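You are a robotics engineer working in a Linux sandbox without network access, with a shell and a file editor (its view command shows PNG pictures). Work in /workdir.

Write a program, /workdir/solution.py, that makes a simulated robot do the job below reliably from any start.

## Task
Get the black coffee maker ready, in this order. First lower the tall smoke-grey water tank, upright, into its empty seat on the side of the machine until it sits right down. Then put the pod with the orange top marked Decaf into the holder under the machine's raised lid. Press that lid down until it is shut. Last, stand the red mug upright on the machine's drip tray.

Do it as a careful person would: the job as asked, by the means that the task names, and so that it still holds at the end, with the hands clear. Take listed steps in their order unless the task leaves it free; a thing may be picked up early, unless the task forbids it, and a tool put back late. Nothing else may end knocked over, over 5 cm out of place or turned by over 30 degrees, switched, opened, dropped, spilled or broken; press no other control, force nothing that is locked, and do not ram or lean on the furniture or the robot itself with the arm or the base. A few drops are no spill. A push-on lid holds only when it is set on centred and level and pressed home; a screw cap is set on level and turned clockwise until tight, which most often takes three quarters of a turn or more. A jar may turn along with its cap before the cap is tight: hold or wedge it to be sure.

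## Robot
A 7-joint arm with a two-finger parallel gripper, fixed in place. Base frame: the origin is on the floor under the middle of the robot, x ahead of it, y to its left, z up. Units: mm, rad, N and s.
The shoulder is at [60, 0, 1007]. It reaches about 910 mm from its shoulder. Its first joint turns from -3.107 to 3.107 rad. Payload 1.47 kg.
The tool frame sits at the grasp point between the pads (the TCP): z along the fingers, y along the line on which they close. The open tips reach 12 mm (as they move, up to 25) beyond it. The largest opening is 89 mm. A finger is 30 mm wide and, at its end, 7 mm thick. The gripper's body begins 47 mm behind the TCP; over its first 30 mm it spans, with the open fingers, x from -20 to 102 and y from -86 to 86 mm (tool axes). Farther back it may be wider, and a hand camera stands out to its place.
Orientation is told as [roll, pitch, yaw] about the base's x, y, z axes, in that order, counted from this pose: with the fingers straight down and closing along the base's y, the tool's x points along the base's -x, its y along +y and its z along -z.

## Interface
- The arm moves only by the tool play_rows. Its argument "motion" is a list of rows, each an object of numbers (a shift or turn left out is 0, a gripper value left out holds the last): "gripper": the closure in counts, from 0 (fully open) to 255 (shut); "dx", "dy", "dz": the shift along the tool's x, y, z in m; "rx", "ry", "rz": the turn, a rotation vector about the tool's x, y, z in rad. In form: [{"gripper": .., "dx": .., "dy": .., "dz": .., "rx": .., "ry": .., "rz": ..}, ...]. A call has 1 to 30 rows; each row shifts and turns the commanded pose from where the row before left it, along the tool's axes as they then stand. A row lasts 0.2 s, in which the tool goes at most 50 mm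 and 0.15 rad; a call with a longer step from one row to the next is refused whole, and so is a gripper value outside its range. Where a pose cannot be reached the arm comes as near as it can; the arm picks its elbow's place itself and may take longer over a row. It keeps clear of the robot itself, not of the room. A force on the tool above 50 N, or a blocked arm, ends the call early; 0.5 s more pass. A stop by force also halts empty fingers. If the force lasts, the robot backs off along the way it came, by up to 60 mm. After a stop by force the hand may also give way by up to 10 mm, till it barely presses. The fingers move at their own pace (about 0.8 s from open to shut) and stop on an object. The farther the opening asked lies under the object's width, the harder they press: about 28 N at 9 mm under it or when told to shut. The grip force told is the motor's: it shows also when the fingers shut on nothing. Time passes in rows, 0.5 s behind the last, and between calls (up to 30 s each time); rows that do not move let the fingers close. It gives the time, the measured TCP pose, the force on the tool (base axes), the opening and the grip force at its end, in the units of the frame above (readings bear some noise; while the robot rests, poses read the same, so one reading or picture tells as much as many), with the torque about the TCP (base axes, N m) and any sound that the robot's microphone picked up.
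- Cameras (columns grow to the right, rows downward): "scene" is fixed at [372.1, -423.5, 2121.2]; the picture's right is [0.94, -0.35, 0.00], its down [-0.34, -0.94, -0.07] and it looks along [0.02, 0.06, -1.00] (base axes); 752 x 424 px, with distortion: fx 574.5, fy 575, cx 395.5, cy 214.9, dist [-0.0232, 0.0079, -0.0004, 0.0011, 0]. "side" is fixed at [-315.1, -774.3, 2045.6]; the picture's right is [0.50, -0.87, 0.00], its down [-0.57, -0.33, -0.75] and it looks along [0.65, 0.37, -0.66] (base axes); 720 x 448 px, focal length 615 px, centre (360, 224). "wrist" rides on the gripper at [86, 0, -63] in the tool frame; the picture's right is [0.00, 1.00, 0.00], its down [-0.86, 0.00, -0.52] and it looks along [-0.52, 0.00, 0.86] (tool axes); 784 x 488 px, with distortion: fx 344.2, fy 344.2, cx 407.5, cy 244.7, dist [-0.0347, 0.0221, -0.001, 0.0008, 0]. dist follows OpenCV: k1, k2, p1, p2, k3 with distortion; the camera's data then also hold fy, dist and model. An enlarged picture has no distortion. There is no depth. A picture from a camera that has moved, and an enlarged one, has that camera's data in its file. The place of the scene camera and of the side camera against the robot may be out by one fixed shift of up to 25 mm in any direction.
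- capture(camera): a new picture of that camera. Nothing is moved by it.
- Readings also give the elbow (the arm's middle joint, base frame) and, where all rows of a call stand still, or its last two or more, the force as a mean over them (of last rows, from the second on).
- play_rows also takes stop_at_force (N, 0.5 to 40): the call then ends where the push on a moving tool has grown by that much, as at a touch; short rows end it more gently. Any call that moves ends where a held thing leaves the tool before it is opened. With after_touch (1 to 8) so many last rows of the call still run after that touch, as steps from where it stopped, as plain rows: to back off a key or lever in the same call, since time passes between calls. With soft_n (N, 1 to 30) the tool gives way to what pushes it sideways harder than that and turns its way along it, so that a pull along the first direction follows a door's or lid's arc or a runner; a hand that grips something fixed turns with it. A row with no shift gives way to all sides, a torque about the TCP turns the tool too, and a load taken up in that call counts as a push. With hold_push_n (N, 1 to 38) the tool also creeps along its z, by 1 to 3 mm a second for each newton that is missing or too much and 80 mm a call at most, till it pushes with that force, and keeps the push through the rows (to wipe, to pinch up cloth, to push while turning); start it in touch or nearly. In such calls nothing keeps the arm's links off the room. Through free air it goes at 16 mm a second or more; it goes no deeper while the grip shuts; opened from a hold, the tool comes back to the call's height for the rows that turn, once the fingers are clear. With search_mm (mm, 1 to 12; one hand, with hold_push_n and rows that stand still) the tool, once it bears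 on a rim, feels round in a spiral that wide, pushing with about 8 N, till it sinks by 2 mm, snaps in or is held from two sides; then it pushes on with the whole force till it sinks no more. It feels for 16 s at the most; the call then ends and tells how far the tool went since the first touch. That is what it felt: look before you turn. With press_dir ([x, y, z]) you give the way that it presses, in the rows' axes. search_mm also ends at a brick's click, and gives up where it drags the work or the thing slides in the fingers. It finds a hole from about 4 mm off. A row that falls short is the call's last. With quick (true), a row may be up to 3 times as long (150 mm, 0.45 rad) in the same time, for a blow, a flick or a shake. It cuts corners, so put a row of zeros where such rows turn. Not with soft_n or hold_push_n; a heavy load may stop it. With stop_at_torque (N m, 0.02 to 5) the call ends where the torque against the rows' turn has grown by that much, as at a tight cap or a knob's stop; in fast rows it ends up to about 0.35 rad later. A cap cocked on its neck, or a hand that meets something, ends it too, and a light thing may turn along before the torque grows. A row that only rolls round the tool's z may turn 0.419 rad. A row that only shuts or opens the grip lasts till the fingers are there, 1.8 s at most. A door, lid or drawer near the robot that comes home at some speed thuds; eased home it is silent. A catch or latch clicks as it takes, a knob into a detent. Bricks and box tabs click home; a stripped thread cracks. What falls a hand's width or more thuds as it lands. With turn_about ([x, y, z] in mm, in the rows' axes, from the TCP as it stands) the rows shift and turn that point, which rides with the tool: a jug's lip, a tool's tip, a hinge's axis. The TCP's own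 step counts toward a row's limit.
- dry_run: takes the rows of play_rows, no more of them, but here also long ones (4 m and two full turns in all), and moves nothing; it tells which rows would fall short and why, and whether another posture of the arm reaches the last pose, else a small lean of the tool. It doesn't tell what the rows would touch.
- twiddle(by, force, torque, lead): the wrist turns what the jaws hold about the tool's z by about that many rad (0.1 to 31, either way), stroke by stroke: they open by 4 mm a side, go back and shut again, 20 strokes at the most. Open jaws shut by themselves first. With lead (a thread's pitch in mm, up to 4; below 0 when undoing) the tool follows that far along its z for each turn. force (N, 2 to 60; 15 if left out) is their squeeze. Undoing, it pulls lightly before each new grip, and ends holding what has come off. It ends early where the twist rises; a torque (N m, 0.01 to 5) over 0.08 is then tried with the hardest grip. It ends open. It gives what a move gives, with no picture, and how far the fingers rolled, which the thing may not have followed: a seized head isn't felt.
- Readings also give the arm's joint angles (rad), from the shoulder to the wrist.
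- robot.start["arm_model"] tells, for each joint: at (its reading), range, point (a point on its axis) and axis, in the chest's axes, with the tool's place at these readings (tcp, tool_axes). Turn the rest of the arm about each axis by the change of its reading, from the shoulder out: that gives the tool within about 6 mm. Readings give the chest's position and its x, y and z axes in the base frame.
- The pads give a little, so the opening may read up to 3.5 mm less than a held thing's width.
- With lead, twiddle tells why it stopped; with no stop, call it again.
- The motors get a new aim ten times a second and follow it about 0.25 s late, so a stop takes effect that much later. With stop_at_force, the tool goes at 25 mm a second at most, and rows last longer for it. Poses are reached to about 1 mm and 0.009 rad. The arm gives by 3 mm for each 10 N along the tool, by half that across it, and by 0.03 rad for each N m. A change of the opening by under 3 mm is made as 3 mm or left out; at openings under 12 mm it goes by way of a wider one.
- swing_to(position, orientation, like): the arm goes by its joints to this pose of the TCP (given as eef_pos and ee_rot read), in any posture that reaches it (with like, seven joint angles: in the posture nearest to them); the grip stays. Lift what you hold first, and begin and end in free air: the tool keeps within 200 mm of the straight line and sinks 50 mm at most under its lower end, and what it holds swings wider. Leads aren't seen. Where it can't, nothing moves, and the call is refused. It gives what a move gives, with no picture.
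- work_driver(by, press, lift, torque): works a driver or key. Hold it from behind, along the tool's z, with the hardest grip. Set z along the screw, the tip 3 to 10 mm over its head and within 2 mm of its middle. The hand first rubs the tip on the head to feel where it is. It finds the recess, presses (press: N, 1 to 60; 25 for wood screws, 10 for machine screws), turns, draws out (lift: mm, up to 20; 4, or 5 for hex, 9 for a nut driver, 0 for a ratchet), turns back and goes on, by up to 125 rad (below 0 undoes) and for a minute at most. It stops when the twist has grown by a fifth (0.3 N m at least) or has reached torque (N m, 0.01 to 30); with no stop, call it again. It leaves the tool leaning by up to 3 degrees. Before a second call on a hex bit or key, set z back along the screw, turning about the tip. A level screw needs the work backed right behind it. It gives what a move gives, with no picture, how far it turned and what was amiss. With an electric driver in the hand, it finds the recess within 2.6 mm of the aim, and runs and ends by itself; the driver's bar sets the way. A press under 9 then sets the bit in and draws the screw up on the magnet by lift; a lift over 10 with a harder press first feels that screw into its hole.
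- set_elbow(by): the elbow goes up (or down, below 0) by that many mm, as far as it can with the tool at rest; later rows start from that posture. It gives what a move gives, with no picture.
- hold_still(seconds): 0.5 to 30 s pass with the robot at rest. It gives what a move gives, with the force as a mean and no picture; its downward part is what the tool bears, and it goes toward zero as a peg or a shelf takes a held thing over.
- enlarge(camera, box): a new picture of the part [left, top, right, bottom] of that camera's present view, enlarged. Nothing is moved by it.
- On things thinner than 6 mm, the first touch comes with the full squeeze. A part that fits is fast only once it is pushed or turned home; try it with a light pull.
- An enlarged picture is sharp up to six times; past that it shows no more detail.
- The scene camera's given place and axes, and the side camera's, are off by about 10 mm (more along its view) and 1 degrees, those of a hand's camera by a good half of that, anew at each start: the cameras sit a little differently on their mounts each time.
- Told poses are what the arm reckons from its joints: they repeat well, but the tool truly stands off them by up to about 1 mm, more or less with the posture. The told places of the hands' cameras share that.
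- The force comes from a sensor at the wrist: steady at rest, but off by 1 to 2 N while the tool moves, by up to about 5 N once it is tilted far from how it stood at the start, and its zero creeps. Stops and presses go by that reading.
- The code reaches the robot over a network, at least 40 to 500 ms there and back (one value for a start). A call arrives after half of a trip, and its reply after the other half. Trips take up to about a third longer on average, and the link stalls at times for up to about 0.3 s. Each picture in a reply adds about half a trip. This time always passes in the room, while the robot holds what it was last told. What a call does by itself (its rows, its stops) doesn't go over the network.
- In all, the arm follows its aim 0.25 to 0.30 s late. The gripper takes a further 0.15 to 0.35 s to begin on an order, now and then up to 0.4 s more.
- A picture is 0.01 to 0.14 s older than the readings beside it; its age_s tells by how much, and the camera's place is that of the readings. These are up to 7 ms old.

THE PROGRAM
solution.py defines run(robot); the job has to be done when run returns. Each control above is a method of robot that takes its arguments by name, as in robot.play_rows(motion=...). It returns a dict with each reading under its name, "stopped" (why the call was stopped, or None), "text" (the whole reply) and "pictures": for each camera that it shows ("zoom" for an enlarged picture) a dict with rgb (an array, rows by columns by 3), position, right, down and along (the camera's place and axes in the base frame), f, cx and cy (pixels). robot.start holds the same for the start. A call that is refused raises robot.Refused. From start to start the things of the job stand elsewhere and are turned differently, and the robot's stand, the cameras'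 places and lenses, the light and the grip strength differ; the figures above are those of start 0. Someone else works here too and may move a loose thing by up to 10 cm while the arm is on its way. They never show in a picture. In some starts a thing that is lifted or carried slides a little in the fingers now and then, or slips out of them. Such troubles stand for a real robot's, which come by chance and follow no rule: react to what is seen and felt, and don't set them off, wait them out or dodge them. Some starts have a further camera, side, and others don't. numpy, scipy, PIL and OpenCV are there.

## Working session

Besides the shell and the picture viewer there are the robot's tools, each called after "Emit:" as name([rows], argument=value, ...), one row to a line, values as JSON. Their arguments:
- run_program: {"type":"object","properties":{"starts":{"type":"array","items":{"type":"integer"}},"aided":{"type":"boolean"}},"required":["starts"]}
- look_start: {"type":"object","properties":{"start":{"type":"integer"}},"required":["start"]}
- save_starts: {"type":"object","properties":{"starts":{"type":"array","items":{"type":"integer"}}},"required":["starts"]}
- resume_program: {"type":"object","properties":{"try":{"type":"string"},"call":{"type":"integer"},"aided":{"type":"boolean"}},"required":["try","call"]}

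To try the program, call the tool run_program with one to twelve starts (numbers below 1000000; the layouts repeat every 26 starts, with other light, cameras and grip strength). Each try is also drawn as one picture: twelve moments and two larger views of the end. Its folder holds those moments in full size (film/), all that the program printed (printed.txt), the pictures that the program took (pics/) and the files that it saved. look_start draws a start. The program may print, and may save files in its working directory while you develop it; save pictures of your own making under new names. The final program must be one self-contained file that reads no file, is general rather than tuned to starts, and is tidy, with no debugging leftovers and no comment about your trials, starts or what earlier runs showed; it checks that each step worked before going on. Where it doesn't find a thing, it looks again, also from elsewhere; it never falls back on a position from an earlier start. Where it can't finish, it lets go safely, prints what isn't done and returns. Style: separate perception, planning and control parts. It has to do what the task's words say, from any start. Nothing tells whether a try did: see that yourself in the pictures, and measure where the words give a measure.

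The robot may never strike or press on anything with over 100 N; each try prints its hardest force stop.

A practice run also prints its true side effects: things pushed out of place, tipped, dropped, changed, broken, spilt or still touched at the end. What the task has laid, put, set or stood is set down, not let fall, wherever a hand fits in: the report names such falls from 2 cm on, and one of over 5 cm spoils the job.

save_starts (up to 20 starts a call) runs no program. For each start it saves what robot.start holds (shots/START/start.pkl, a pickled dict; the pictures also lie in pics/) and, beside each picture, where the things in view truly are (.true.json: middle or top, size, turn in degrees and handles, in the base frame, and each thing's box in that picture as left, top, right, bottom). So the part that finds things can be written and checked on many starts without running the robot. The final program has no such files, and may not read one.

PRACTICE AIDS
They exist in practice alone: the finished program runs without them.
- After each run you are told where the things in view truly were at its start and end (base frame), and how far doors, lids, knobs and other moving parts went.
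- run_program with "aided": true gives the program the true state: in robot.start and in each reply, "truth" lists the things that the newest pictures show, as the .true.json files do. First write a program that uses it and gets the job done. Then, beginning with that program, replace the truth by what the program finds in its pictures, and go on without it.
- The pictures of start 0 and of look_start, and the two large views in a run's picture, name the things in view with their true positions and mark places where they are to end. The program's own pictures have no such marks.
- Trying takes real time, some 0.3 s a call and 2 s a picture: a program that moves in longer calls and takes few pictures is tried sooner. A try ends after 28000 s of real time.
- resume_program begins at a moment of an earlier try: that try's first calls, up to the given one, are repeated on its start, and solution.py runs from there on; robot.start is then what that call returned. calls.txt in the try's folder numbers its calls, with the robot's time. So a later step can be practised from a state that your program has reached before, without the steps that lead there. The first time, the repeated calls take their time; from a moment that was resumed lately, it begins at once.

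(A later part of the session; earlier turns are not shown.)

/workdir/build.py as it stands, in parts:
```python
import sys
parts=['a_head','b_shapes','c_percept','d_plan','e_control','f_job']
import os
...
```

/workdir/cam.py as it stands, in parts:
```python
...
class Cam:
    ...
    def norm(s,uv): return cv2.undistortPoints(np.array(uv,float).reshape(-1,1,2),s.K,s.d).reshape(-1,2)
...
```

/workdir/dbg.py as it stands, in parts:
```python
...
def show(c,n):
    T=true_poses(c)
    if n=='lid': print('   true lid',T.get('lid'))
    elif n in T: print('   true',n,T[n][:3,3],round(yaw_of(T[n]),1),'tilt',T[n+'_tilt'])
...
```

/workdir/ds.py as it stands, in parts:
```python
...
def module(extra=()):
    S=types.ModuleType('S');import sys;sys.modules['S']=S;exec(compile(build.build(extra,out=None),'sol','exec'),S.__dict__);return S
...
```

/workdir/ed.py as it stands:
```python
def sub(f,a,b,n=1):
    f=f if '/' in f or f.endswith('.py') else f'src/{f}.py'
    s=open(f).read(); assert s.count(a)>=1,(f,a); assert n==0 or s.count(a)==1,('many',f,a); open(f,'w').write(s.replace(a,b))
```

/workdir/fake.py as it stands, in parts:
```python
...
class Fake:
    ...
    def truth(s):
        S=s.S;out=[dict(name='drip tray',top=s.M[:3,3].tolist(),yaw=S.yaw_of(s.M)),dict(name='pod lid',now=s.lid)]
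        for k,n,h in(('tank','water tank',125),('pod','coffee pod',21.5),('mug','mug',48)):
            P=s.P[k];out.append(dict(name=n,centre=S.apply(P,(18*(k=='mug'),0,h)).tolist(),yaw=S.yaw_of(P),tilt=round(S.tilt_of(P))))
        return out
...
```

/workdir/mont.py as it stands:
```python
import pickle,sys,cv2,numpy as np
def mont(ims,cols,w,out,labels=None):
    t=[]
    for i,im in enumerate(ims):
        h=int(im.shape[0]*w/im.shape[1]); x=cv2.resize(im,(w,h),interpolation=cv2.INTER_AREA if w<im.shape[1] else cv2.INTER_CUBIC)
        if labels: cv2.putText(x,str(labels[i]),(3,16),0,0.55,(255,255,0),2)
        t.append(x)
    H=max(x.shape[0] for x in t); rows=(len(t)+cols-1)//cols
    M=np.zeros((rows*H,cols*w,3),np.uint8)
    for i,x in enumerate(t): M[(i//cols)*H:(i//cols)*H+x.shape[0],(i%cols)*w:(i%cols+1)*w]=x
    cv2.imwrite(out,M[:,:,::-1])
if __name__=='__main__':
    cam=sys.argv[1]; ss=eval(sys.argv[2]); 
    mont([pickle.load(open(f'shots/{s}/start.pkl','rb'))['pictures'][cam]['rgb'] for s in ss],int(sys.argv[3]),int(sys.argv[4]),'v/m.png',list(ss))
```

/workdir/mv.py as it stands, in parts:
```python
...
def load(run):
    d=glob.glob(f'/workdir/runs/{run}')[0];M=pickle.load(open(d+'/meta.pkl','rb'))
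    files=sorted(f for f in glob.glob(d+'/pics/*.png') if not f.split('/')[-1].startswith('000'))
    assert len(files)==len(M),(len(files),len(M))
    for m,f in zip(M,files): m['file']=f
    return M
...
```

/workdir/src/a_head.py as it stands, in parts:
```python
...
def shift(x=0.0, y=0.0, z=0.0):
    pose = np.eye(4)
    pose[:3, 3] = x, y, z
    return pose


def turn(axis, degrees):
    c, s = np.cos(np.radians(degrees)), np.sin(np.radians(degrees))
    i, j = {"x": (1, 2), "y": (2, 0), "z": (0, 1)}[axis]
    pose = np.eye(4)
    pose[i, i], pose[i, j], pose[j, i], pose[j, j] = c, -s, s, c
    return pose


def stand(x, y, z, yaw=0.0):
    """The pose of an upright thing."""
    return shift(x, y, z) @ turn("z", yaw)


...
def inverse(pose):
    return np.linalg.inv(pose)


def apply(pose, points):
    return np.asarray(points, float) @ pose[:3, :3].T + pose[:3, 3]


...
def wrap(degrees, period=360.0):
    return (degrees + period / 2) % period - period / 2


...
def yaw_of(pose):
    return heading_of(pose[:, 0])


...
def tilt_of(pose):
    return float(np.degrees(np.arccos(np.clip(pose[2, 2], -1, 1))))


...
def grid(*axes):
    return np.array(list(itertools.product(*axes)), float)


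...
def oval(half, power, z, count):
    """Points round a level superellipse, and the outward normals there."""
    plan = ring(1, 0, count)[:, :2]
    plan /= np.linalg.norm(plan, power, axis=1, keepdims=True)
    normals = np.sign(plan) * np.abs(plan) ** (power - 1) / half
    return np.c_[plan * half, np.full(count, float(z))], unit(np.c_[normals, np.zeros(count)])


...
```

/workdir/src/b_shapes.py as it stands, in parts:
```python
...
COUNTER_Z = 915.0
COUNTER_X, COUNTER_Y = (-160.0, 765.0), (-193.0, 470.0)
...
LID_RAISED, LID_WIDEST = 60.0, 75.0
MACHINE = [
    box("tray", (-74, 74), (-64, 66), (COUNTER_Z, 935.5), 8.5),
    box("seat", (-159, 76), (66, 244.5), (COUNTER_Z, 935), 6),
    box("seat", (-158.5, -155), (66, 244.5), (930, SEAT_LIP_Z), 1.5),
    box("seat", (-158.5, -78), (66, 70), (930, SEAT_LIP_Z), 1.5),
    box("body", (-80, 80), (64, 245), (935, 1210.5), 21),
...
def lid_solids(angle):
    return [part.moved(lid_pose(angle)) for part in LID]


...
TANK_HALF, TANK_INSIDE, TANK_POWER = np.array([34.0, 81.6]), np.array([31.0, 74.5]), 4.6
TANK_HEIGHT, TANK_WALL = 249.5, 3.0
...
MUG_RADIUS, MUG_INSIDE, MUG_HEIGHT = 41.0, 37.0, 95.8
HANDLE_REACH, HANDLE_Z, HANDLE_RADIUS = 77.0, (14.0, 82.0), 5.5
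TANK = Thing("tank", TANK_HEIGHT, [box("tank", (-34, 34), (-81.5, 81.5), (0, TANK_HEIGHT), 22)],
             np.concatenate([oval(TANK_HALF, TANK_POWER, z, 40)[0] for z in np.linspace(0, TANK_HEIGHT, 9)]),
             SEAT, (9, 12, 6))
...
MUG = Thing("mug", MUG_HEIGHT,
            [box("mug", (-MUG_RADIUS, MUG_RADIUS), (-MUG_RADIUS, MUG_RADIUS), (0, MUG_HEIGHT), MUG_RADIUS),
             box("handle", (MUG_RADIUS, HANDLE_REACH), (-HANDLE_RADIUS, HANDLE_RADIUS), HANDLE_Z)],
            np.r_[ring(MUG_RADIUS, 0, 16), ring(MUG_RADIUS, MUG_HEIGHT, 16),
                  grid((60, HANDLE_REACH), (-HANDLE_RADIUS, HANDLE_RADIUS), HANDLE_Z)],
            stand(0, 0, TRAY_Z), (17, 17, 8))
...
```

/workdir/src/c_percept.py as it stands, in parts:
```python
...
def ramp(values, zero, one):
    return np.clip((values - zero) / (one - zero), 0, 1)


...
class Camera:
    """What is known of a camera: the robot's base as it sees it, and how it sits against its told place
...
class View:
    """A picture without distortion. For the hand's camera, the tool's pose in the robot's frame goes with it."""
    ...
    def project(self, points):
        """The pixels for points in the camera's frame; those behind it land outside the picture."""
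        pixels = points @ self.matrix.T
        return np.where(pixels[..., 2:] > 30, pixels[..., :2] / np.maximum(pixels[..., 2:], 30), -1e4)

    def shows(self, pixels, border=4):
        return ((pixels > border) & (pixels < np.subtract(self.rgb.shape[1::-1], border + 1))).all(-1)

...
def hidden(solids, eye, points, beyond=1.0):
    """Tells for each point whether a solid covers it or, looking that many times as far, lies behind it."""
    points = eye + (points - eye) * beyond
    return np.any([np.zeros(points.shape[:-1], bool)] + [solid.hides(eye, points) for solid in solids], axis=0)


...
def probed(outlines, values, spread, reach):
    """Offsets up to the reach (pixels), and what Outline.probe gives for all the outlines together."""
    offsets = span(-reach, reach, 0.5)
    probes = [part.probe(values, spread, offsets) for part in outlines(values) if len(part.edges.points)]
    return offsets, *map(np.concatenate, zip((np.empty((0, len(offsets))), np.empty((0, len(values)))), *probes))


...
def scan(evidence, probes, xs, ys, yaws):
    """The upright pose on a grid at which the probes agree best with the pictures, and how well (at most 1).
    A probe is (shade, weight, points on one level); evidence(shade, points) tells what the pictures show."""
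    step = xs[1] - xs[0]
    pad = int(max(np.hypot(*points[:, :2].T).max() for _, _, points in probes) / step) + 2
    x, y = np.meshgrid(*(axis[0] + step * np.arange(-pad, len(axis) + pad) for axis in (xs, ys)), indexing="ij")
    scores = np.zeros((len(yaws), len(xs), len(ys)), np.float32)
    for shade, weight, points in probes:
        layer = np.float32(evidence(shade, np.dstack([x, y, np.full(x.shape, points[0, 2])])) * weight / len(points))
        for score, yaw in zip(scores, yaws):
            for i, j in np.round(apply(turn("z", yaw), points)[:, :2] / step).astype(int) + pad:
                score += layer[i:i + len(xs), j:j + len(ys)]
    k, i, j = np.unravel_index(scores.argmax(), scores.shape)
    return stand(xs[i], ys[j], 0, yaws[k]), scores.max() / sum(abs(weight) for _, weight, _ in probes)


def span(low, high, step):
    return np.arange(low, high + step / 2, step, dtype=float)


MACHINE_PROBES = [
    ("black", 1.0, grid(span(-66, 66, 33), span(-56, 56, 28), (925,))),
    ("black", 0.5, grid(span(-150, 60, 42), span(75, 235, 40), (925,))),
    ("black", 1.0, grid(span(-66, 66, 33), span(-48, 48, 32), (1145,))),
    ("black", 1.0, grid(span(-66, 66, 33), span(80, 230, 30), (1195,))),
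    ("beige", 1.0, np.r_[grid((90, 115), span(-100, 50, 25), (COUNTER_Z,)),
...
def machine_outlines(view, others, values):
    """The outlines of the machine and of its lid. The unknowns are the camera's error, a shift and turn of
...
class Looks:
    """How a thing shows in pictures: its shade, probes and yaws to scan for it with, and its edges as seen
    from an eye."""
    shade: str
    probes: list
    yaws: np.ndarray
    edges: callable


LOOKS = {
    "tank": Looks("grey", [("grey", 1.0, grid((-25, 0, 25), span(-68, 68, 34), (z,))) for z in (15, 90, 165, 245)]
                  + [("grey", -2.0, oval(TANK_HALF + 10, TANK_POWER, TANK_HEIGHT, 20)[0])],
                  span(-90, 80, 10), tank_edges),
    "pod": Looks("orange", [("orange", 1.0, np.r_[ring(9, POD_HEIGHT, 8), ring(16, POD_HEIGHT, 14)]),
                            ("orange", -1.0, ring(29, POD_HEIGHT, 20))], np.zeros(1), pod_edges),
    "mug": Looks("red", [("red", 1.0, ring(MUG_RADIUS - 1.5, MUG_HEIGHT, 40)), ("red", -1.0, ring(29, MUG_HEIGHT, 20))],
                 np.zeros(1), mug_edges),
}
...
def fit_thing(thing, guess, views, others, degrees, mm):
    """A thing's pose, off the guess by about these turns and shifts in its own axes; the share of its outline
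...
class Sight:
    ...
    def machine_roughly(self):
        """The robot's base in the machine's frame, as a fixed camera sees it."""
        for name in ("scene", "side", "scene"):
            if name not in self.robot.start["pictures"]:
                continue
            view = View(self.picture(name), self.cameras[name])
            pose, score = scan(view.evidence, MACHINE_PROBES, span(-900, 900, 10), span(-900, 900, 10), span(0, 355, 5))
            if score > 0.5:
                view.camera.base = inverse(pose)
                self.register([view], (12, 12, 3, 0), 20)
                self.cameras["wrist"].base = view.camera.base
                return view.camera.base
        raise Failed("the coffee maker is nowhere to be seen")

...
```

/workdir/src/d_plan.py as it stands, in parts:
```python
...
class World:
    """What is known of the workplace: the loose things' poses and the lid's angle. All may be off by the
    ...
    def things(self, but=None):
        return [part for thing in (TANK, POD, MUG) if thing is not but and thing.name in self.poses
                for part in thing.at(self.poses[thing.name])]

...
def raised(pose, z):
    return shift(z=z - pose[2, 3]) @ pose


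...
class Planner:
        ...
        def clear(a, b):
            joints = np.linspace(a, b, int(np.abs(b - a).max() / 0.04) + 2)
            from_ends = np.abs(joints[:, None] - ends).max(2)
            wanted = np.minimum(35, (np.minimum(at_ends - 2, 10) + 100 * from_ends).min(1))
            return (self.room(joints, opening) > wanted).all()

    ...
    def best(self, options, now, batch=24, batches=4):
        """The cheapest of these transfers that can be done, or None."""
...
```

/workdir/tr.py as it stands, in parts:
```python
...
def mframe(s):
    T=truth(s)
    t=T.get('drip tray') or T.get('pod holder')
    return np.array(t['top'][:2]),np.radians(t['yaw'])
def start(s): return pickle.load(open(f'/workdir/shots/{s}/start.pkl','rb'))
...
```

```bash
cd /workdir && cat stub.py dbg.py replay.py ds.py p3.py tr.py
```

```text
class _V:
    def __init__(s,eye): s.eye=eye
META=[]
class Sight:
    def __init__(s,robot,hand,world): s.robot,s.hand,s.world=robot,hand,world;s.true=true_base(robot);s.last={};s.T={};s.see(robot.start)
    def see(s,r):
        for t in r['truth']:
            n={'water tank':'tank','coffee pod':'pod','mug':'mug'}.get(t['name'])
            if n:
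                P=s.true@stand(*t['centre'],t['yaw'])@shift(-18*(n=='mug'),0,-dict(tank=125,pod=21.5,mug=48)[n])
                if n=='pod' and P[1,3]>100 and P[0,3]>150: continue
                s.T[n]=P;s.T[n+'_tilt']=t['tilt']
            if t['name']=='pod lid': s.T['lid']=t['now']
    def shot(s,cam,tag):
        r=s.robot.capture(camera=cam);s.see(r);p=dict(r['pictures'][cam]);p.pop('rgb')
        META.append(dict(p,cam=cam,tag=tag,tool=inverse(s.hand.base)@s.hand.tool,true=s.true,w=s.hand.width,T=dict(s.T),t=s.hand.reading['t'],q=s.hand.joints));_pk.dump(META,open('meta.pkl','wb'))
    def note(s,a,b): print(a,b)
    def wrist(s): s.shot('wrist',_sys._getframe(1).f_code.co_name);return _V((s.hand.tool@CAMERA_MOUNT)[:3,3])
    def machine_roughly(s): s.world.lid=62.;return shift(15,-20,0)@s.true
    def machine_closely(s,v): return s.true
    def update_from_above(s,things):
        s.shot('scene','above')
        for t in things:
            if t.name in s.T: s.world.poses[t.name]=s.alike(t,s.world.poses.get(t.name,s.T[t.name]))
    def alike(s,thing,guess):
        P=s.T[thing.name];d=yaw_of(guess)-yaw_of(P)
        if s.T[thing.name+'_tilt']>2: print('  tilt',thing.name,s.T[thing.name+'_tilt'])
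        return P@turn('z',d if thing is POD else 180*(abs(wrap(d))>90) if thing is TANK else 0)
    def find(s,thing,v): return s.T[thing.name]
    def measure(s,thing,guess,v,anywhere=False):
        P=s.alike(thing,guess)
        if sum(gap(P,guess))>4: print(f"  t{s.hand.reading['t']} {thing.name} off by",P[:3,3]-guess[:3,3],round(gap(P,guess)[1]),'tool',s.hand.tool[:3,3])
        return P
    def in_hand(s,thing,guess):
        s.shot('wrist','in_hand');P=s.alike(thing,guess)
        if sum(gap(P,guess))>3.5: print(f"  t{s.hand.reading['t']} in hand {thing.name} off by",P[:3,3]-guess[:3,3],round(gap(P,guess)[1]),'w',s.hand.width,'at',P[:3,3])
        return shift(*(P-guess)[:3,3])@guess
    def lid_angle(s,v): return s.T['lid']
import sys as _sys
_tr=Planner.transfer
def _transfer(s,thing,now):
    b=_tr(s,thing,now)
    if b: g=b.route[0]@b.grasp.tool;print(f'{thing.name}:{"" if b.final else "*"}{b.grasp.kind} c{b.cost:.0f} h{heading_of(g[:,2]):.0f} d{dip_of(g[:,2]):.0f}',b.route[0][:3,3])
    return b
Planner.transfer=_transfer
_sw=Control.swing
def _swing(s,j,t):
    ok=_sw(s,j,t)
    if not ok or np.abs(s.joints-j).max()>.35 or s.stopped: print('  swing off',j.round(2).tolist(),s.joints.round(2).tolist(),s.stopped)
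    return ok
Control.swing=_swing
_pl=Control.play
def _play(s,poses,**o):
    ok=_pl(s,poses,**o)
    if (not ok and 'as much as was asked' not in s.stopped) or s.reading.get('heard','click')!='click': print('  t',s.reading['t'],'STOP',s.stopped,s.reading.get('heard'),s.tool[:3,3],s.width,s.force)
    return ok
Control.play=_play
_run=run
class _R:
    def __init__(s,r): s._r=r
    def __getattr__(s,k):
        f=getattr(s._r,k)
        if k in('start','Refused'): return f
        def g(**kw):
            try: return f(**kw)
            except s._r.Refused as e: print('  REFUSED',k,str(e)[:300],{a:np.round(b,2).tolist() for a,b in kw.items() if a in('position','orientation')});raise
        return g
def run(robot): _run(_R(robot))
import pickle as _pk
np.set_printoptions(precision=1,suppress=True,linewidth=200)
def info(c,tag=''):
    r=c.reading;T=c.tool
    print(f"{tag} t{r['t']} p{T[:3,3]} h{heading_of(T[:,2]):.1f} d{-np.degrees(np.arcsin(T[2,2])):.1f} f{c.force} tq{(c.base[:3,:3]@r['wrist_torque']*1000).round()} w{c.width} g{r['grasp_force']}",(c.stopped or '')[:70],{k:v for k,v in r.items() if k not in KNOWN and not k.startswith('stopped')} or '')
KNOWN={"joints allow a turn about the tool's z of",'mean force','stopped','text','t','eef_pos','ee_rot','force','wrist_torque','gripper_width','grasp_force','joint angles','elbow','chest position','chest axes','truth','pictures','arm_model'}
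SNAPS=[]
def snap(c,cam='wrist',tag='',box=None):
    r=c.robot.capture(camera=cam) if box is None else c.robot.enlarge(camera=cam,box=box)
    p=list(r['pictures'].values())[0];m=inverse(c.base)
    SNAPS.append(dict(p,cam=cam,tag=tag,tp=c.tool[:3,3],tR=c.tool[:3,:3],o=m[:3,3],a=np.radians(yaw_of(m)),w=c.width,truth=r.get('truth')));_pk.dump(SNAPS,open('pics.pkl','wb'))
    return r
def true_poses(c,r=None):
    out={}
    for r in [r or c.robot.capture(camera='scene')]:
        for t in r['truth']:
            n={'water tank':'tank','coffee pod':'pod','mug':'mug'}.get(t['name'])
            if n and (n!='pod' or abs(t['centre'][2]-940)>1 or True) and n not in out:
                P=c.base@stand(*t['centre'],t['yaw'])@shift(-18*(n=='mug'),0,-dict(tank=125,pod=21.5,mug=48)[n]);out[n]=P;out[n+'_tilt']=t['tilt']
            if t['name']=='pod lid': out['lid']=t['now']
    return out
def show(c,n):
    T=true_poses(c)
    if n=='lid': print('   true lid',T.get('lid'))
    elif n in T: print('   true',n,T[n][:3,3],round(yaw_of(T[n]),1),'tilt',T[n+'_tilt'])
def true_base(robot):
    t=[t for t in robot.start['truth'] if t['name'] in('drip tray','pod holder')][0]
    return inverse(stand(*t['top'][:2],0,t['yaw']))
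import ds,mv,numpy as np,types
class Hand:
    base=np.eye(4)
    @property
    def tool(s): return s.base@s.m['tool']
    @property
    def width(s): return s.m['w']
class Rob:
    def __init__(s,hand): s.hand=hand;s.start=dict(pictures=dict(scene=0))
    def capture(s,camera): assert s.hand.m['cam']==camera;return dict(pictures={camera:ds.pic(s.hand.m)})
def setup(S,run):
    M=mv.load(run);h=Hand();h.m=M[0];w=S.World();return M,h,w,S.Sight(Rob(h),h,w)
"""dataset access for perception work"""
import glob,pickle,numpy as np,cv2,types,os,mv,tr,build
np.set_printoptions(precision=2,suppress=True,linewidth=200)
def module(extra=()):
    S=types.ModuleType('S');import sys;sys.modules['S']=S;exec(compile(build.build(extra,out=None),'sol','exec'),S.__dict__);return S
RUNS=['021_start30','022_start26','022_start28','022_start32','022_start49']+[f'024_start{n}' for n in(44,43,53,55,57,59,60,61,62,63)]
def pic(m): return dict(m,rgb=mv.rgb(m))
"""fit_thing accuracy with true base and tuned hand-eye"""
import ds,mv,numpy as np,time,sys,pickle
S=ds.module();HE=pickle.load(open('tune.pkl','rb'))[1];rng=np.random.default_rng(0)
name=sys.argv[1];tags=sys.argv[2].split(',');th=dict(tank=S.TANK,pod=S.POD,mug=S.MUG)[name];R=[]
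for run in ds.RUNS:
    M=mv.load(run);cam=S.Camera(1,1,1);cam.base=M[0]['true'];cam.error=HE[run]
    for i,m in enumerate(M):
        if m['cam']!='wrist' or m['tag'] not in tags: continue
        T=m['T'];P=T[name];tool=m['true']@m['tool'];d=np.linalg.norm(S.apply(P,(0,0,th.height))-tool[:3,3])
        if T[name+'_tilt']>2 or P[2,3]<900 or (m['tag']!='look_at' and (d>(190 if m['tag']!='in_hand' else 80) or name!='tank' and min(('pod','mug'),key=lambda n:np.linalg.norm(T[n][:3,3]-tool[:3,3]))!=name)): continue
        v=S.View(ds.pic(m),cam,m['tool'],m['w']);w=S.World({k:T[k] for k in('tank','pod','mug')},T['lid'])
        others=[s.grown(-1) if min(s.half)>1.5 and s.radius>1 else s for s in S.MACHINE]+S.lid_solids(w.lid)+w.things(th)
        g=P@S.stand(*rng.normal(0,5,2),0,rng.normal(0,4)*(name=='tank'))
        Q,share,n=S.fit_thing(th,g,[v],others,(0,0,5*(name=='tank')),(8,8,0));D=S.inverse(P)@Q
        h=S.turn('z',-S.heading_of(P[:3,3]-v.eye))[:3,:3]@(Q-P)[:3,3] if name!='tank' else D[:3,3]
        R.append((*h[:2],S.yaw_of(D),share,n,d))
        if np.hypot(*h[:2])>float(sys.argv[3]) or share<.4: print(run,i,m['tag'],np.round(R[-1],2))
R=np.array(R);print(len(R),'median',np.median(R,0),'mad',np.median(np.abs(R-np.median(R,0)),0)*1.5,'share pct',np.percentile(R[:,3],[2,10,50]))
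import json,glob,pickle,os,sys
import numpy as np
def truth(s):
    T={}
    for f in glob.glob(f'/workdir/shots/{s}/pics/*.true.json'):
        for t in json.load(open(f))['things']: T[t['name']]=t
    return T
def mframe(s):
    T=truth(s)
    t=T.get('drip tray') or T.get('pod holder')
    return np.array(t['top'][:2]),np.radians(t['yaw'])
def start(s): return pickle.load(open(f'/workdir/shots/{s}/start.pkl','rb'))
if __name__=='__main__':
  for s in range(26):
    T=truth(s); o,a=mframe(s); R=np.array([[np.cos(a),np.sin(a)],[-np.sin(a),np.cos(a)]])
    f=lambda p:np.round(R@(np.array(p[:2])-o)).astype(int).tolist()
    st=start(s); w=lambda d:int((d-np.degrees(a)+180)%360-180)
    print(s,'shoulder',f([60,0]),'robot yaw',w(0),'tank',f(T['water tank']['centre']),w(T['water tank']['yaw']),'pod',f(T['coffee pod']['centre']),'mug',f(T['mug']['centre']),w(T['mug']['yaw']),T['mug']['size'],'tcp',f(st['eef_pos']),'cam',f(st['pictures']['scene']['position']),int(st['pictures']['scene']['position'][2]))
```

```bash
cd /workdir && python3 - <<'E'
import json,tr,numpy as np
for s in (0,5,17):
    o,a=tr.mframe(s);R=np.array([[np.cos(a),np.sin(a)],[-np.sin(a),np.cos(a)]])
    for t in json.load(open(f'shots/{s}/pics/000_scene.true.json'))['things']:
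        c=t.get('centre') or t.get('top')
        print(s,t['name'],(R@(np.array(c[:2])-o)).round(),c[2],t.get('size'))
E
cat ed.py mv.py p1.py
```

```text
0 water tank [-110.  -75.] 1040.0 [68.0, 163.0, 250.0]
0 water tank seat [-118.  157.] 935.0 [72.0, 170.0]
0 coffee pod [ 327. -105.] 936.0 [47.0, 45.0, 43.0]
0 pod holder [0. 0.] 1130.0 [54.0, 54.0]
0 pod lid [ 0. 22.] 1240.0 None
0 mug [ 198. -117.] 963.0 [118.0, 82.0, 96.0]
0 drip tray [0. 0.] 935.0 [110.0, 110.0]
5 water tank [-110.  -75.] 1040.0 [68.0, 163.0, 250.0]
5 coffee pod [127.  -6.] 936.0 [47.0, 45.0, 43.0]
5 pod holder [0. 0.] 1130.0 [54.0, 54.0]
5 pod lid [ 0. 22.] 1240.0 None
5 mug [378. -90.] 963.0 [118.0, 82.0, 96.0]
5 drip tray [0. 0.] 935.0 [110.0, 110.0]
17 water tank [ -37. -136.] 1040.0 [68.0, 163.0, 250.0]
17 water tank seat [-117.  157.] 935.0 [72.0, 170.0]
17 coffee pod [293.  -3.] 936.0 [47.0, 45.0, 43.0]
17 pod holder [0. 0.] 1130.0 [54.0, 54.0]
17 pod lid [ 0. 21.] 1240.0 None
17 mug [ 305. -142.] 963.0 [118.0, 82.0, 96.0]
17 drip tray [0. 0.] 935.0 [110.0, 110.0]
17 small cup button [-35. 140.] 1212.0 None
17 large cup button [ 35. 140.] 1212.0 None
17 whiskey glass [-337.  291.] 1260.0 [80.0, 80.0, 85.0]
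17 pod coffee maker [-40.  91.] 1062.0 [239.0, 310.0, 295.0]
17 coffee maker power button [  1. 200.] 1212.0 None
17 whiskey glass [-438.  293.] 1260.0 [80.0, 80.0, 85.0]
def sub(f,a,b,n=1):
    f=f if '/' in f or f.endswith('.py') else f'src/{f}.py'
    s=open(f).read(); assert s.count(a)>=1,(f,a); assert n==0 or s.count(a)==1,('many',f,a); open(f,'w').write(s.replace(a,b))
import pickle,glob,json,sys,cv2,numpy as np
from mont import mont
def load(run):
    d=glob.glob(f'/workdir/runs/{run}')[0];M=pickle.load(open(d+'/meta.pkl','rb'))
    files=sorted(f for f in glob.glob(d+'/pics/*.png') if not f.split('/')[-1].startswith('000'))
    assert len(files)==len(M),(len(files),len(M))
    for m,f in zip(M,files): m['file']=f
    return M
def rgb(m): return cv2.imread(m['file'])[:,:,::-1].copy()
if __name__=='__main__':
    M=load(sys.argv[1]);idx=eval(sys.argv[2]) if len(sys.argv)>2 else range(len(M))
    mont([rgb(M[i]) for i in idx],int(sys.argv[3]) if len(sys.argv)>3 else 6,int(sys.argv[4]) if len(sys.argv)>4 else 300,'v/m.png',[f"{i} {M[i]['tag'][:7]} t{M[i]['t']:.0f}" for i in idx])
import ds,tr,numpy as np,time,sys
S=ds.module()
for s in range(40):
    st=tr.start(s);o,a=tr.mframe(s);true=S.stand(*o,0,np.degrees(a));out=[]
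    for cam in('scene','side'):
        t=time.time();v=S.View(st['pictures'][cam],S.Camera(1,15,25))
        P,sc=S.scan(v.evidence,S.MACHINE_PROBES,S.span(-900,900,10),S.span(-900,900,10),S.span(0,355,5))
        D=S.inverse(true)@P;out.append(f'{cam} {sc:.2f} {D[:2,3].round()} {S.yaw_of(D):.0f}')
    print(s,' | '.join(out),round(time.time()-t,1))
```

```bash
cd /workdir && python3 - <<'E'
from ed import sub
import re
sub('c_percept','''    """The upright pose on a grid at which the probes agree best with the pictures, and how well (at most 1).
    A probe''','''    """Upright poses on a grid, those first at which the probes agree best with a picture, and how well (at most 1).
    A probe''')
sub('c_percept','''evidence(shade, points) tells what the pictures show."""''','''evidence(shade, points) tells what the picture shows."""''')
sub('c_percept','''    k, i, j = np.unravel_index(scores.argmax(), scores.shape)
    return stand(xs[i], ys[j], 0, yaws[k]), scores.max() / sum(abs(weight) for _, weight, _ in probes)
''','''    while True:
        k, i, j = np.unravel_index(scores.argmax(), scores.shape)
        yield stand(xs[i], ys[j], 0, yaws[k]), scores.max() / sum(abs(weight) for _, weight, _ in probes)
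        scores[:, np.hypot(xs[:, None] - xs[i], ys - ys[j]) < 25] = -np.inf
''')
sub('c_percept','''            pose, score = scan(view.evidence, MACHINE_PROBES, span(-900, 900, 10), span(-900, 900, 10), span(0, 355, 5))
''','''            room = span(-900, 900, 10)
            pose, score = next(scan(view.evidence, MACHINE_PROBES, room, room, span(0, 355, 5)))
''')
sub('c_percept','''                self.cameras["wrist"].base = view.camera.base
''','''                for camera in self.cameras.values():
                    camera.base = view.camera.base
''')
sub('c_percept','''class Sight:
    """Takes''','''def handle_turn(pose, views, others):
    """The turn of a mug's pose at which its handle shows red beside its body; no turn where that isn't clear."""
    turns = span(-180, 178, 2)
    bar = HANDLE_REACH - HANDLE_RADIUS
    arms = (HANDLE_Z[0] + HANDLE_RADIUS, HANDLE_Z[1] - HANDLE_RADIUS)
    handle = np.r_[grid((bar,), (0,), span(28, 68, 8)), grid(span(47, 67, 5), (0,), arms)]
    points = np.array([apply(pose @ turn("z", angle), handle) for angle in turns])
    scores = np.zeros(len(turns))
    for view in views:
        off_body = line_gaps(view.eye, points, pose, MUG_HEIGHT) > MUG_RADIUS + 2
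        scores += (view.evidence("red", points) * (off_body & ~hidden(others + view.fingers, view.eye, points))).mean(1)
    scores = scores @ np.exp(-0.5 * (wrap(turns - turns[:, None]) / 3) ** 2) / 3.76
    return turn("z", turns[np.argmax(scores + 0.05 * np.exp(-np.abs(turns) / 30))])


def line_gaps(eye, points, pose, height):
    """How near lines from an eye through points come to the upright axis of a pose, between its foot and a height."""
    eye, points = apply(inverse(pose), eye), apply(inverse(pose), points)
    ways = points - eye
    nearest = -(ways[..., :2] @ eye[:2]) / (ways[..., :2] ** 2).sum(-1)
    levels = np.sort([(z - eye[2]) / ways[..., 2] for z in (0, height)], axis=0)
    return np.linalg.norm(eye[:2] + ways[..., :2] * np.clip(nearest, *levels)[..., None], axis=-1)


def on_counter(pose):
    return abs(pose[2, 3] - COUNTER_Z) < 8 and tilt_of(pose) < 10


class Sight:
    """Takes''')
s=open('src/c_percept.py').read().rstrip('\n')+'''

    def lid_angle(self, view):
        """The angle at which the lid's outline shows best."""
        def seen(angle):
            outline = machine_outlines(view, self.world.things(), np.r_[view.camera.error, 0, 0, 0, angle])[1:]
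            _, strengths, _ = probed(lambda _: outline, np.r_[view.camera.error, 0, 0, 0, angle], np.ones(10), 2.5)
            return (strengths.max(1) - 0.25).sum()

        return max(span(0, LID_WIDEST, 1.25), key=seen)

    # The loose things

    def blinds(self, thing):
        """All that may hide a thing."""
        return MACHINE + lid_solids(self.world.lid) + self.world.things(but=thing)

    def measure(self, thing, guess, views):
        """A thing's pose if the views show it near the guess, else None."""
        looks, blinds = LOOKS[thing.name], self.blinds(thing)
        yaw = 4 * (thing is TANK)
        if on_counter(guess):
            guess, degrees, mm = stand(*guess[:2, 3], COUNTER_Z, yaw_of(guess)), (0, 0, yaw), (7, 7, 0)
        else:
            degrees, mm = (2, 2, yaw), (5, 5, 3)
        pose, share, count = fit_thing(thing, guess, views, blinds, degrees, mm)
        self.dbg = share, count
        if share < looks.least_share or count < 12:
            return None
        return pose @ handle_turn(pose, views, blinds) if thing is MUG else pose

    def find(self, thing, view):
        """Seeks a thing all over the counter, and at its home."""
        looks, blinds = LOOKS[thing.name], self.blinds(thing)

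        def evidence(shade, points):
            points = points + (0, 0, COUNTER_Z)
            return view.evidence(shade, points) * ~hidden(blinds + view.fingers, view.eye, points)

        places = scan(evidence, looks.probes, span(*COUNTER_X, 4), span(COUNTER_Y[0], 120, 4), looks.yaws)
        guesses = [raised(pose, COUNTER_Z) for pose, score in itertools.islice(places, 4) if score > 0.3]
        for guess in guesses + [thing.home]:
            if (pose := self.measure(thing, guess, [view])) is not None:
                return pose
        return None
'''
open('src/c_percept.py','w').write(s+'\n\n')
sub('c_percept','''    """How a thing shows in pictures: its shade, probes and yaws to scan for it with, and its edges as seen
    from an eye."""''','''    """How a thing shows in pictures: its shade, probes and yaws to scan for it with, its edges as seen from
    an eye, and the share of these that has to show."""''')
sub('c_percept','''    edges: callable


LOOKS''','''    edges: callable
    least_share: float


LOOKS''')
sub('c_percept','span(-90, 80, 10), tank_edges)','span(-90, 80, 10), tank_edges, 0.25)')
sub('c_percept','np.zeros(1), pod_edges)','np.zeros(1), pod_edges, 0.45)')
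sub('c_percept','np.zeros(1), mug_edges)','np.zeros(1), mug_edges, 0.45)')
E
cat > p4.py <<'E'
"""find in the scene pictures of the saved starts"""
import ds,tr,numpy as np,time,sys,itertools
S=ds.module()
class Rob:
    def __init__(s,st): s.start=st
    def capture(s,camera): return s.start
rows=[]
for s in eval(sys.argv[1]):
    st=tr.start(s);o,a=tr.mframe(s);true=S.inverse(S.stand(*o,0,np.degrees(a)));T=tr.truth(s)
    w=S.World();si=S.Sight(Rob(st),None,w);b=si.machine_roughly();D=b@S.inverse(true);out=[f'M {D[:2,3].round()} {S.yaw_of(D):.1f}']
    v=S.View(st['pictures']['scene'],si.cameras['scene']);t=time.time()
    for th,n in((S.TANK,'water tank'),(S.POD,'coffee pod'),(S.MUG,'mug')):
        P=true@S.stand(*T[n]['centre'],T[n]['yaw'])@S.shift(-18*(n=='mug'),0,0)
        Q=si.find(th,v)
        if Q is None: out.append(f'{th.name} NONE {np.round(si.dbg,2)}');continue
        w.poses[th.name]=Q
        out.append(f'{th.name} {(Q-P)[:2,3].round()} {S.wrap(S.yaw_of(Q)-S.yaw_of(P),180 if th is S.TANK else 360)*(th is not S.POD):.0f} {si.dbg[0]:.2f}')
    print(s,' | '.join(out),round(time.time()-t,1),flush=True)
E
export OMP_NUM_THREADS=1; (python3 p4.py "range(20)" > /tmp/a.txt 2>&1 & python3 p4.py "range(20,40)" > /tmp/b.txt 2>&1; wait); cat /tmp/a.txt /tmp/b.txt
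```

```text
0 M [10. -7.] -0.7 | tank [-3. -4.] -0 0.69 | pod [ 4. -9.] 0 1.00 | mug [ 2. -7.] -1 0.57 0.5
1 M [ -2. -19.] 0.1 | tank NONE [0.09 7.  ] | pod [-0.  0.] -0 1.00 | mug [-0. -2.] -3 0.69 0.5
2 M [-16. -14.] 1.2 | tank [-1. 43.] -4 0.38 | pod [0. 0.] -0 1.00 | mug [-0.  1.] -1 0.57 0.5
3 M [ -1. -21.] -0.7 | tank NONE [ 0.13 16.  ] | pod [ 4. -3.] 0 0.96 | mug [ 2. -1.] 1 0.53 0.5
4 M [-8.  2.] 0.2 | tank [-1. -1.] -1 0.63 | pod [ 0. -4.] 0 0.92 | mug [ 5. -3.] -178 0.62 0.5
5 M [  4. -36.] -0.8 | tank [ 1. -3.] -0 0.64 | pod [-1. -1.] 0 1.00 | mug [-1. -4.] 1 0.75 0.5
6 M [ 6. -8.] 0.3 | tank [25. 20.] 0 0.32 | pod [ 2. -4.] 0 0.96 | mug [ 1. -3.] -3 0.76 0.5
7 M [  0. -10.] -0.0 | tank [-1. -3.] 0 0.71 | pod [ 1. -2.] 0 1.00 | mug [ 2. -3.] -3 0.50 0.5
8 M [ 9. 12.] -0.5 | tank [-1. -3.] -1 0.60 | pod [-1. -5.] 0 0.92 | mug [ 0. -5.] 2 0.77 0.5
9 M [-6. -1.] -0.1 | tank NONE [ 0.11 13.  ] | pod [-0. -1.] 0 0.96 | mug [-0.  1.] 2 0.50 0.5
10 M [4. 3.] 0.3 | tank [ -27. -133.] 22 0.25 | pod [ 6. -2.] -0 1.00 | mug [16.  3.] -1 0.67 0.5
11 M [-11.  -8.] 0.4 | tank [-0. -3.] 0 0.80 | pod [ 3. -3.] -0 0.96 | mug [ 1. -2.] 4 0.56 0.5
12 M [-15.  -1.] 0.2 | tank [-0. -2.] -0 0.81 | pod [ 2. -0.] 0 0.96 | mug [3. 1.] -4 0.55 0.5
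13 M [ -6. -12.] 0.5 | tank [ 1. -4.] 0 0.70 | pod [4. 0.] -0 1.00 | mug [3. 1.] -1 0.66 0.5
14 M [-16.  -8.] 0.8 | tank [-0. -3.] -0 0.62 | pod [ 0. -2.] 0 0.92 | mug [ 1. -2.] 1 0.54 0.5
15 M [ 3. -0.] -0.8 | tank [-1. -3.] -1 0.73 | pod [ 3. -6.] -0 1.00 | mug [ 2. -4.] 1 0.54 0.5
16 M [ -2. -12.] -0.2 | tank [-1. -5.] -0 0.71 | pod [ 4. -6.] -0 0.96 | mug [ 5. -5.] 3 0.65 0.5
17 M [ -3. -20.] 0.0 | tank [-88. 276.] -88 0.25 | pod [ 2. -2.] 0 0.88 | mug [ 1. -2.] 0 0.51 0.5
18 M [-23.  -8.] -0.3 | tank [-3. -4.] -0 0.70 | pod [ 9. -8.] -0 1.00 | mug [ 5. -4.] -3 0.62 0.5
19 M [-6.  4.] 1.2 | tank [114.  42.] -88 0.89 | pod [ 9. -1.] 0 1.00 | mug NONE [0. 0.] 0.5
20 M [-3. -8.] -0.6 | tank [ 0. -5.] -0 0.53 | pod [ 1. -4.] -0 0.96 | mug [ 4. -2.] 2 0.62 0.5
21 M [-11.   2.] 0.1 | tank [ 2. 61.] -1 0.38 | pod [-1. -4.] 0 1.00 | mug [ 1. -3.] -2 0.55 0.5
22 M [-1. -9.] 1.1 | tank NONE [0.01 1.  ] | pod [ 1. -1.] -0 0.96 | mug [0. 1.] -3 0.61 0.5
23 M [9. 3.] 0.5 | tank [-2. -3.] 0 0.70 | pod [ 5. -4.] 0 0.96 | mug [ 3. -5.] 3 0.71 0.5
24 M [-2. -4.] 1.1 | tank NONE [0.07 8.  ] | pod [ 0. -1.] -0 0.92 | mug NONE [0. 0.] 0.5
25 M [1. 4.] 0.0 | tank [-1. -3.] 0 0.90 | pod [ 1. -4.] -0 0.88 | mug [ 1. -4.] 3 0.56 0.5
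26 M [-1. -3.] -0.9 | tank [ 0. -2.] -0 0.94 | pod [-0.  0.] 0 0.92 | mug [ 0. -1.] 1 0.71 0.5
27 M [-3.  3.] 0.5 | tank [1. 1.] -1 0.56 | pod [-1.  1.] -0 0.92 | mug [-0. -0.] -1 0.69 0.5
28 M [-14.  -4.] 0.3 | tank [-1. -3.] -1 0.58 | pod [-1. -4.] -0 0.96 | mug NONE [0. 0.] 0.5
29 M [  4. -15.] -0.3 | tank [-2. -2.] -0 0.56 | pod [-0. -4.] 0 1.00 | mug [-1. -3.] -1 0.50 0.5
30 M [-20.  -6.] -0.2 | tank [-1. -4.] -0 0.78 | pod [ 2. -4.] 0 1.00 | mug NONE [0. 0.] 0.5
31 M [-2.  2.] 0.1 | tank [-1. -4.] -1 0.57 | pod [ 0. -4.] 0 0.96 | mug [ 2. -7.] -3 0.56 0.5
32 M [-35. -13.] 0.3 | tank [-2. -4.] -1 0.91 | pod [ 3. -4.] 0 1.00 | mug [ 3. -5.] -3 0.97 0.5
33 M [9. 5.] -1.4 | tank [-2. -2.] -0 0.68 | pod [ 1. -5.] 0 1.00 | mug [ 2. -7.] -3 0.68 0.5
34 M [-7. -2.] 1.0 | tank [-1. -4.] 0 0.70 | pod [ 0. -2.] 0 0.96 | mug NONE [0. 0.] 0.5
35 M [-12.  -0.] 0.2 | tank [-1. -4.] 0 0.90 | pod [ 1. -2.] 0 1.00 | mug [ 2. -2.] 2 0.54 0.5
36 M [ 19. -14.] -1.3 | tank [-9. 12.] -18 0.32 | pod [ 1. -1.] -0 0.92 | mug [ 1. -5.] 1 0.49 0.5
37 M [-11.  -0.] -0.4 | tank [-2. -3.] 0 0.84 | pod [ 4. -5.] -0 0.96 | mug [ 5. -4.] 4 0.53 0.5
38 M [  3. -14.] 0.4 | tank [-1. -1.] 0 0.60 | pod [ 1. -1.] 0 1.00 | mug [ 0. -2.] 0 0.72 0.5
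39 M [ -9. -22.] 0.4 | tank [-2. -5.] -2 0.60 | pod [  2. -11.] -0 1.00 | mug [  3. -10.] 3 0.54 0.5
```

```bash
cd /workdir && cat > crop.py <<'E'
import ds,tr,numpy as np,sys,cv2
from mont import mont
S=ds.module();ims=[];L=eval(sys.argv[1])
for s in L:
    st=tr.start(s);o,a=tr.mframe(s);true=S.inverse(S.stand(*o,0,np.degrees(a)));c=S.Camera(1,1,1);c.base=true
    v=S.View(st['pictures']['scene'],c);p=v.project(S.apply(S.inverse(v.pose),(100,-30,1000))).astype(int)
    im=cv2.copyMakeBorder(np.uint8(v.rgb.clip(0,255)),200,200,200,200,0)[p[1]+200-130:p[1]+200+130,p[0]+200-200:p[0]+200+200];ims.append(im)
mont(ims,4,400,'v/m.png',[str(s) for s in L])
E
python3 crop.py "[1,2,3,6,9,10,17,19,21,22,24,36]"
```

```text
(no output)
```

View /workdir/v/m.png

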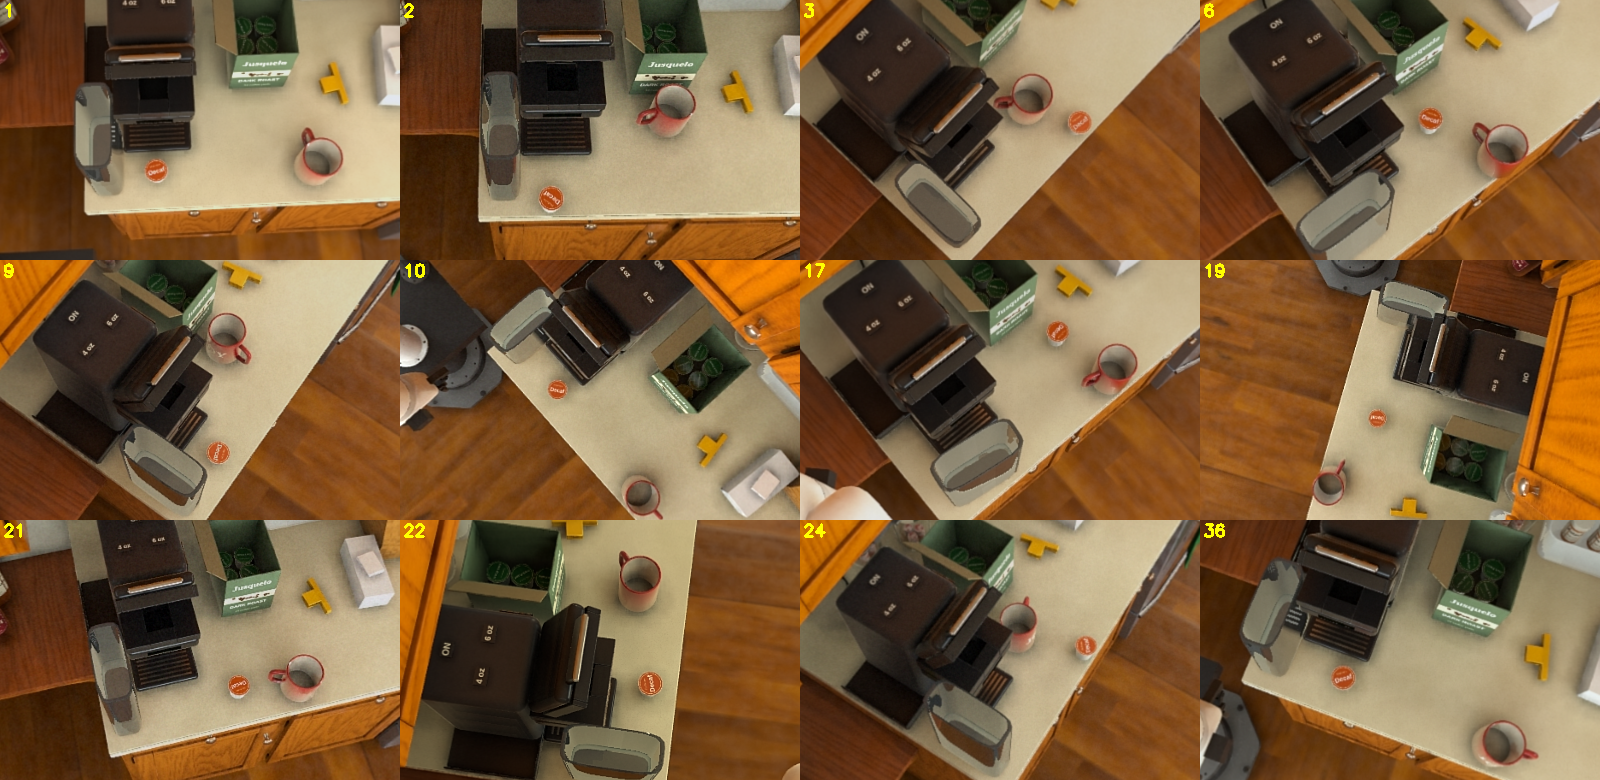

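```bash
cd /workdir && python3 - <<'E'
from ed import sub
sub('c_percept','''    chroma = saturation * value
    return {
''','''    chroma = saturation * value
    grey = ramp(value, 28, 45) * ramp(value, 165, 135) * ramp(chroma, 34, 20)
    contrast = cv2.morphologyEx(rgb, cv2.MORPH_GRADIENT, np.ones((5, 5))).max(2)
    return {
''')
sub('c_percept','''        "grey": ramp(value, 28, 45) * ramp(value, 165, 135) * ramp(chroma, 34, 20),
''','''        "grey": grey,
        "grey edge": ramp(contrast, 10, 35) * cv2.dilate(grey, np.ones((5, 5))),
''')
sub('c_percept','''    "tank": Looks("grey", [("grey", 1.0, grid((-25, 0, 25), span(-68, 68, 34), (z,))) for z in (15, 90, 165, 245)]
                  + [("grey", -2.0, oval(TANK_HALF + 10, TANK_POWER, TANK_HEIGHT, 20)[0])],
                  span(-90, 80, 10), tank_edges, 0.25),''','''    "tank": Looks("grey", [("grey", 0.4, grid((-25, 0, 25), span(-68, 68, 34), (z,))) for z in (15, 90, 165)]
                  + [("grey edge", weight, oval(TANK_HALF + out, TANK_POWER, TANK_HEIGHT, 36)[0])
                     for weight, out in ((3.0, -2), (-1.0, 12))],
                  span(-90, 85, 5), tank_edges, 0.25),''')
sub('c_percept','pod_edges, 0.45','pod_edges, 0.3')
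sub('c_percept','mug_edges, 0.45','mug_edges, 0.3')
E
cat > p5.py <<'E'
import ds,tr,numpy as np,time,sys,itertools
S=ds.module()
class Rob:
    def __init__(s,st): s.start=st
    def capture(s,camera): return s.start
for s in eval(sys.argv[1]):
    st=tr.start(s);o,a=tr.mframe(s);true=S.inverse(S.stand(*o,0,np.degrees(a)));T=tr.truth(s)
    w=S.World();si=S.Sight(Rob(st),None,w);b=si.machine_roughly();out=[]
    v=S.View(st['pictures']['scene'],si.cameras['scene'])
    th,n=dict(tank=(S.TANK,'water tank'),mug=(S.MUG,'mug'))[sys.argv[2]];P=true@S.stand(*T[n]['centre'],T[n]['yaw'])@S.shift(-18*(n=='mug'),0,0);L=S.LOOKS[th.name];bl=si.blinds(th)
    ev=lambda sh,p:v.evidence(sh,p+(0,0,915))*~S.hidden(bl,v.eye,p+(0,0,915))
    for g,sc in itertools.islice(S.scan(ev,L.probes,S.span(*S.COUNTER_X,4),S.span(-193,120,4),L.yaws),3):
        Q=si.measure(th,S.raised(g,915),[v]);out.append(f'{"*" if np.hypot(*(g-P)[:2,3])<15 else " "}{sc:.2f} {si.dbg[0]:.2f} {si.dbg[1]:3}')
    print(f'{s:2}',' | '.join(out),flush=True)
E
export OMP_NUM_THREADS=1; (python3 p5.py "range(20)" tank > /tmp/a.txt 2>&1 & python3 p5.py "range(20,40)" tank > /tmp/b.txt 2>&1; wait); paste /tmp/a.txt /tmp/b.txt; python3 p5.py "[19,24,28,30,34,4]" mug
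```

```text
 0 *0.68 0.69  70 |  0.43 0.57  55 |  0.39 0.43  39	20 *0.59 0.53  70 |  0.36 0.55  50 |  0.27 0.31  30
 1 *0.53 0.49  53 |  0.34 0.30  25 |  0.32 0.27  32	21 *0.54 0.54  62 |  0.46 0.46  41 |  0.37 0.30  31
 2 *0.59 0.61  78 |  0.49 0.48  59 |  0.32 0.34  42	22 *0.47 0.57  78 |  0.32 0.40  45 |  0.28 0.32  29
 3  0.29 0.29  19 |  0.29 0.28  21 | *0.28 0.57  73	23 *0.64 0.70  88 |  0.37 0.26  27 |  0.33 0.33  39
 4 *0.58 0.62  78 |  0.38 0.34  23 |  0.34 0.38  21	24 *0.59 0.37  46 |  0.36 0.32  32 |  0.31 0.31  28
 5 *0.57 0.64  70 |  0.46 0.33  42 |  0.41 0.33  38	25 *0.79 0.90 120 |  0.47 0.55  62 |  0.44 0.36  47
 6 *0.62 0.62  85 |  0.40 0.33  45 |  0.32 0.23  27	26 *0.86 0.95 120 |  0.43 0.47  47 |  0.43 0.48  60
 7 *0.80 0.73  87 |  0.47 0.31  35 |  0.45 0.41  34	27 *0.56 0.54  57 |  0.37 0.29  34 |  0.27 0.28  35
 8 *0.67 0.60  61 |  0.43 0.70  61 |  0.39 0.46  37	28 *0.64 0.55  64 |  0.43 0.46  42 |  0.37 0.31  26
 9 *0.56 0.51  63 |  0.33 0.28  26 |  0.31 0.31  38	29 *0.64 0.53  54 |  0.45 0.59  46 |  0.36 0.29  25
10  0.54 0.71  54 | *0.52 0.53  43 |  0.39 0.74  50	30 *0.72 0.80  88 |  0.44 0.52  48 |  0.40 0.30  33
11 *0.84 0.81 101 |  0.44 0.43  35 |  0.43 0.29  34	31 *0.68 0.55  57 |  0.47 0.57  47 |  0.41 0.35  31
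12 *0.78 0.83  71 |  0.40 0.47  40 |  0.40 0.29  28	32 *0.79 0.91 125 |  0.46 0.43  44 |  0.42 0.53  58
13 *0.66 0.67  89 |  0.36 0.46  51 |  0.33 0.39  39	33 *0.71 0.65  78 |  0.41 0.25  29 |  0.38 0.55  60
14 *0.59 0.64  82 |  0.41 0.49  49 |  0.34 0.44  30	34 *0.75 0.71  85 |  0.47 0.26  30 |  0.39 0.41  47
15 *0.67 0.73  88 |  0.37 0.34  40 |  0.36 0.42  35	35 *0.76 0.90 112 |  0.43 0.53  57 |  0.41 0.65  81
16 *0.79 0.69  82 |  0.47 0.47  57 |  0.47 0.51  50	36 *0.58 0.59  64 |  0.53 0.42  50 |  0.52 0.28  36
17  0.44 0.32  41 |  0.43 0.30  27 | *0.39 0.61  78	37 *0.85 0.84  75 |  0.53 0.45  55 |  0.43 0.53  55
18 *0.71 0.74  93 |  0.36 0.38  47 |  0.35 0.36  41	38 *0.72 0.72  86 |  0.55 0.31  43 |  0.44 0.37  36
19 *0.61 0.56  42 |  0.55 0.86  60 |  0.42 0.78  49	39 *0.63 0.58  63 |  0.49 0.31  38 |  0.40 0.36  42
19  0.52 0.36  10 |  0.23 0.32   9 |  0.21 0.25   7
24 *0.38 0.31   9 |  0.22 0.05   1 |  0.17 0.12   4
28 *0.39 0.31  11 |  0.26 0.20   7 |  0.19 0.29  10
30 *0.46 0.45  13 |  0.23 0.21   6 |  0.22 0.24   7
34 *0.47 0.39  13 |  0.22 0.18   6 |  0.22 0.27   9
 4 *0.56 0.62  20 |  0.23 0.18   6 |  0.20 0.21   7
```

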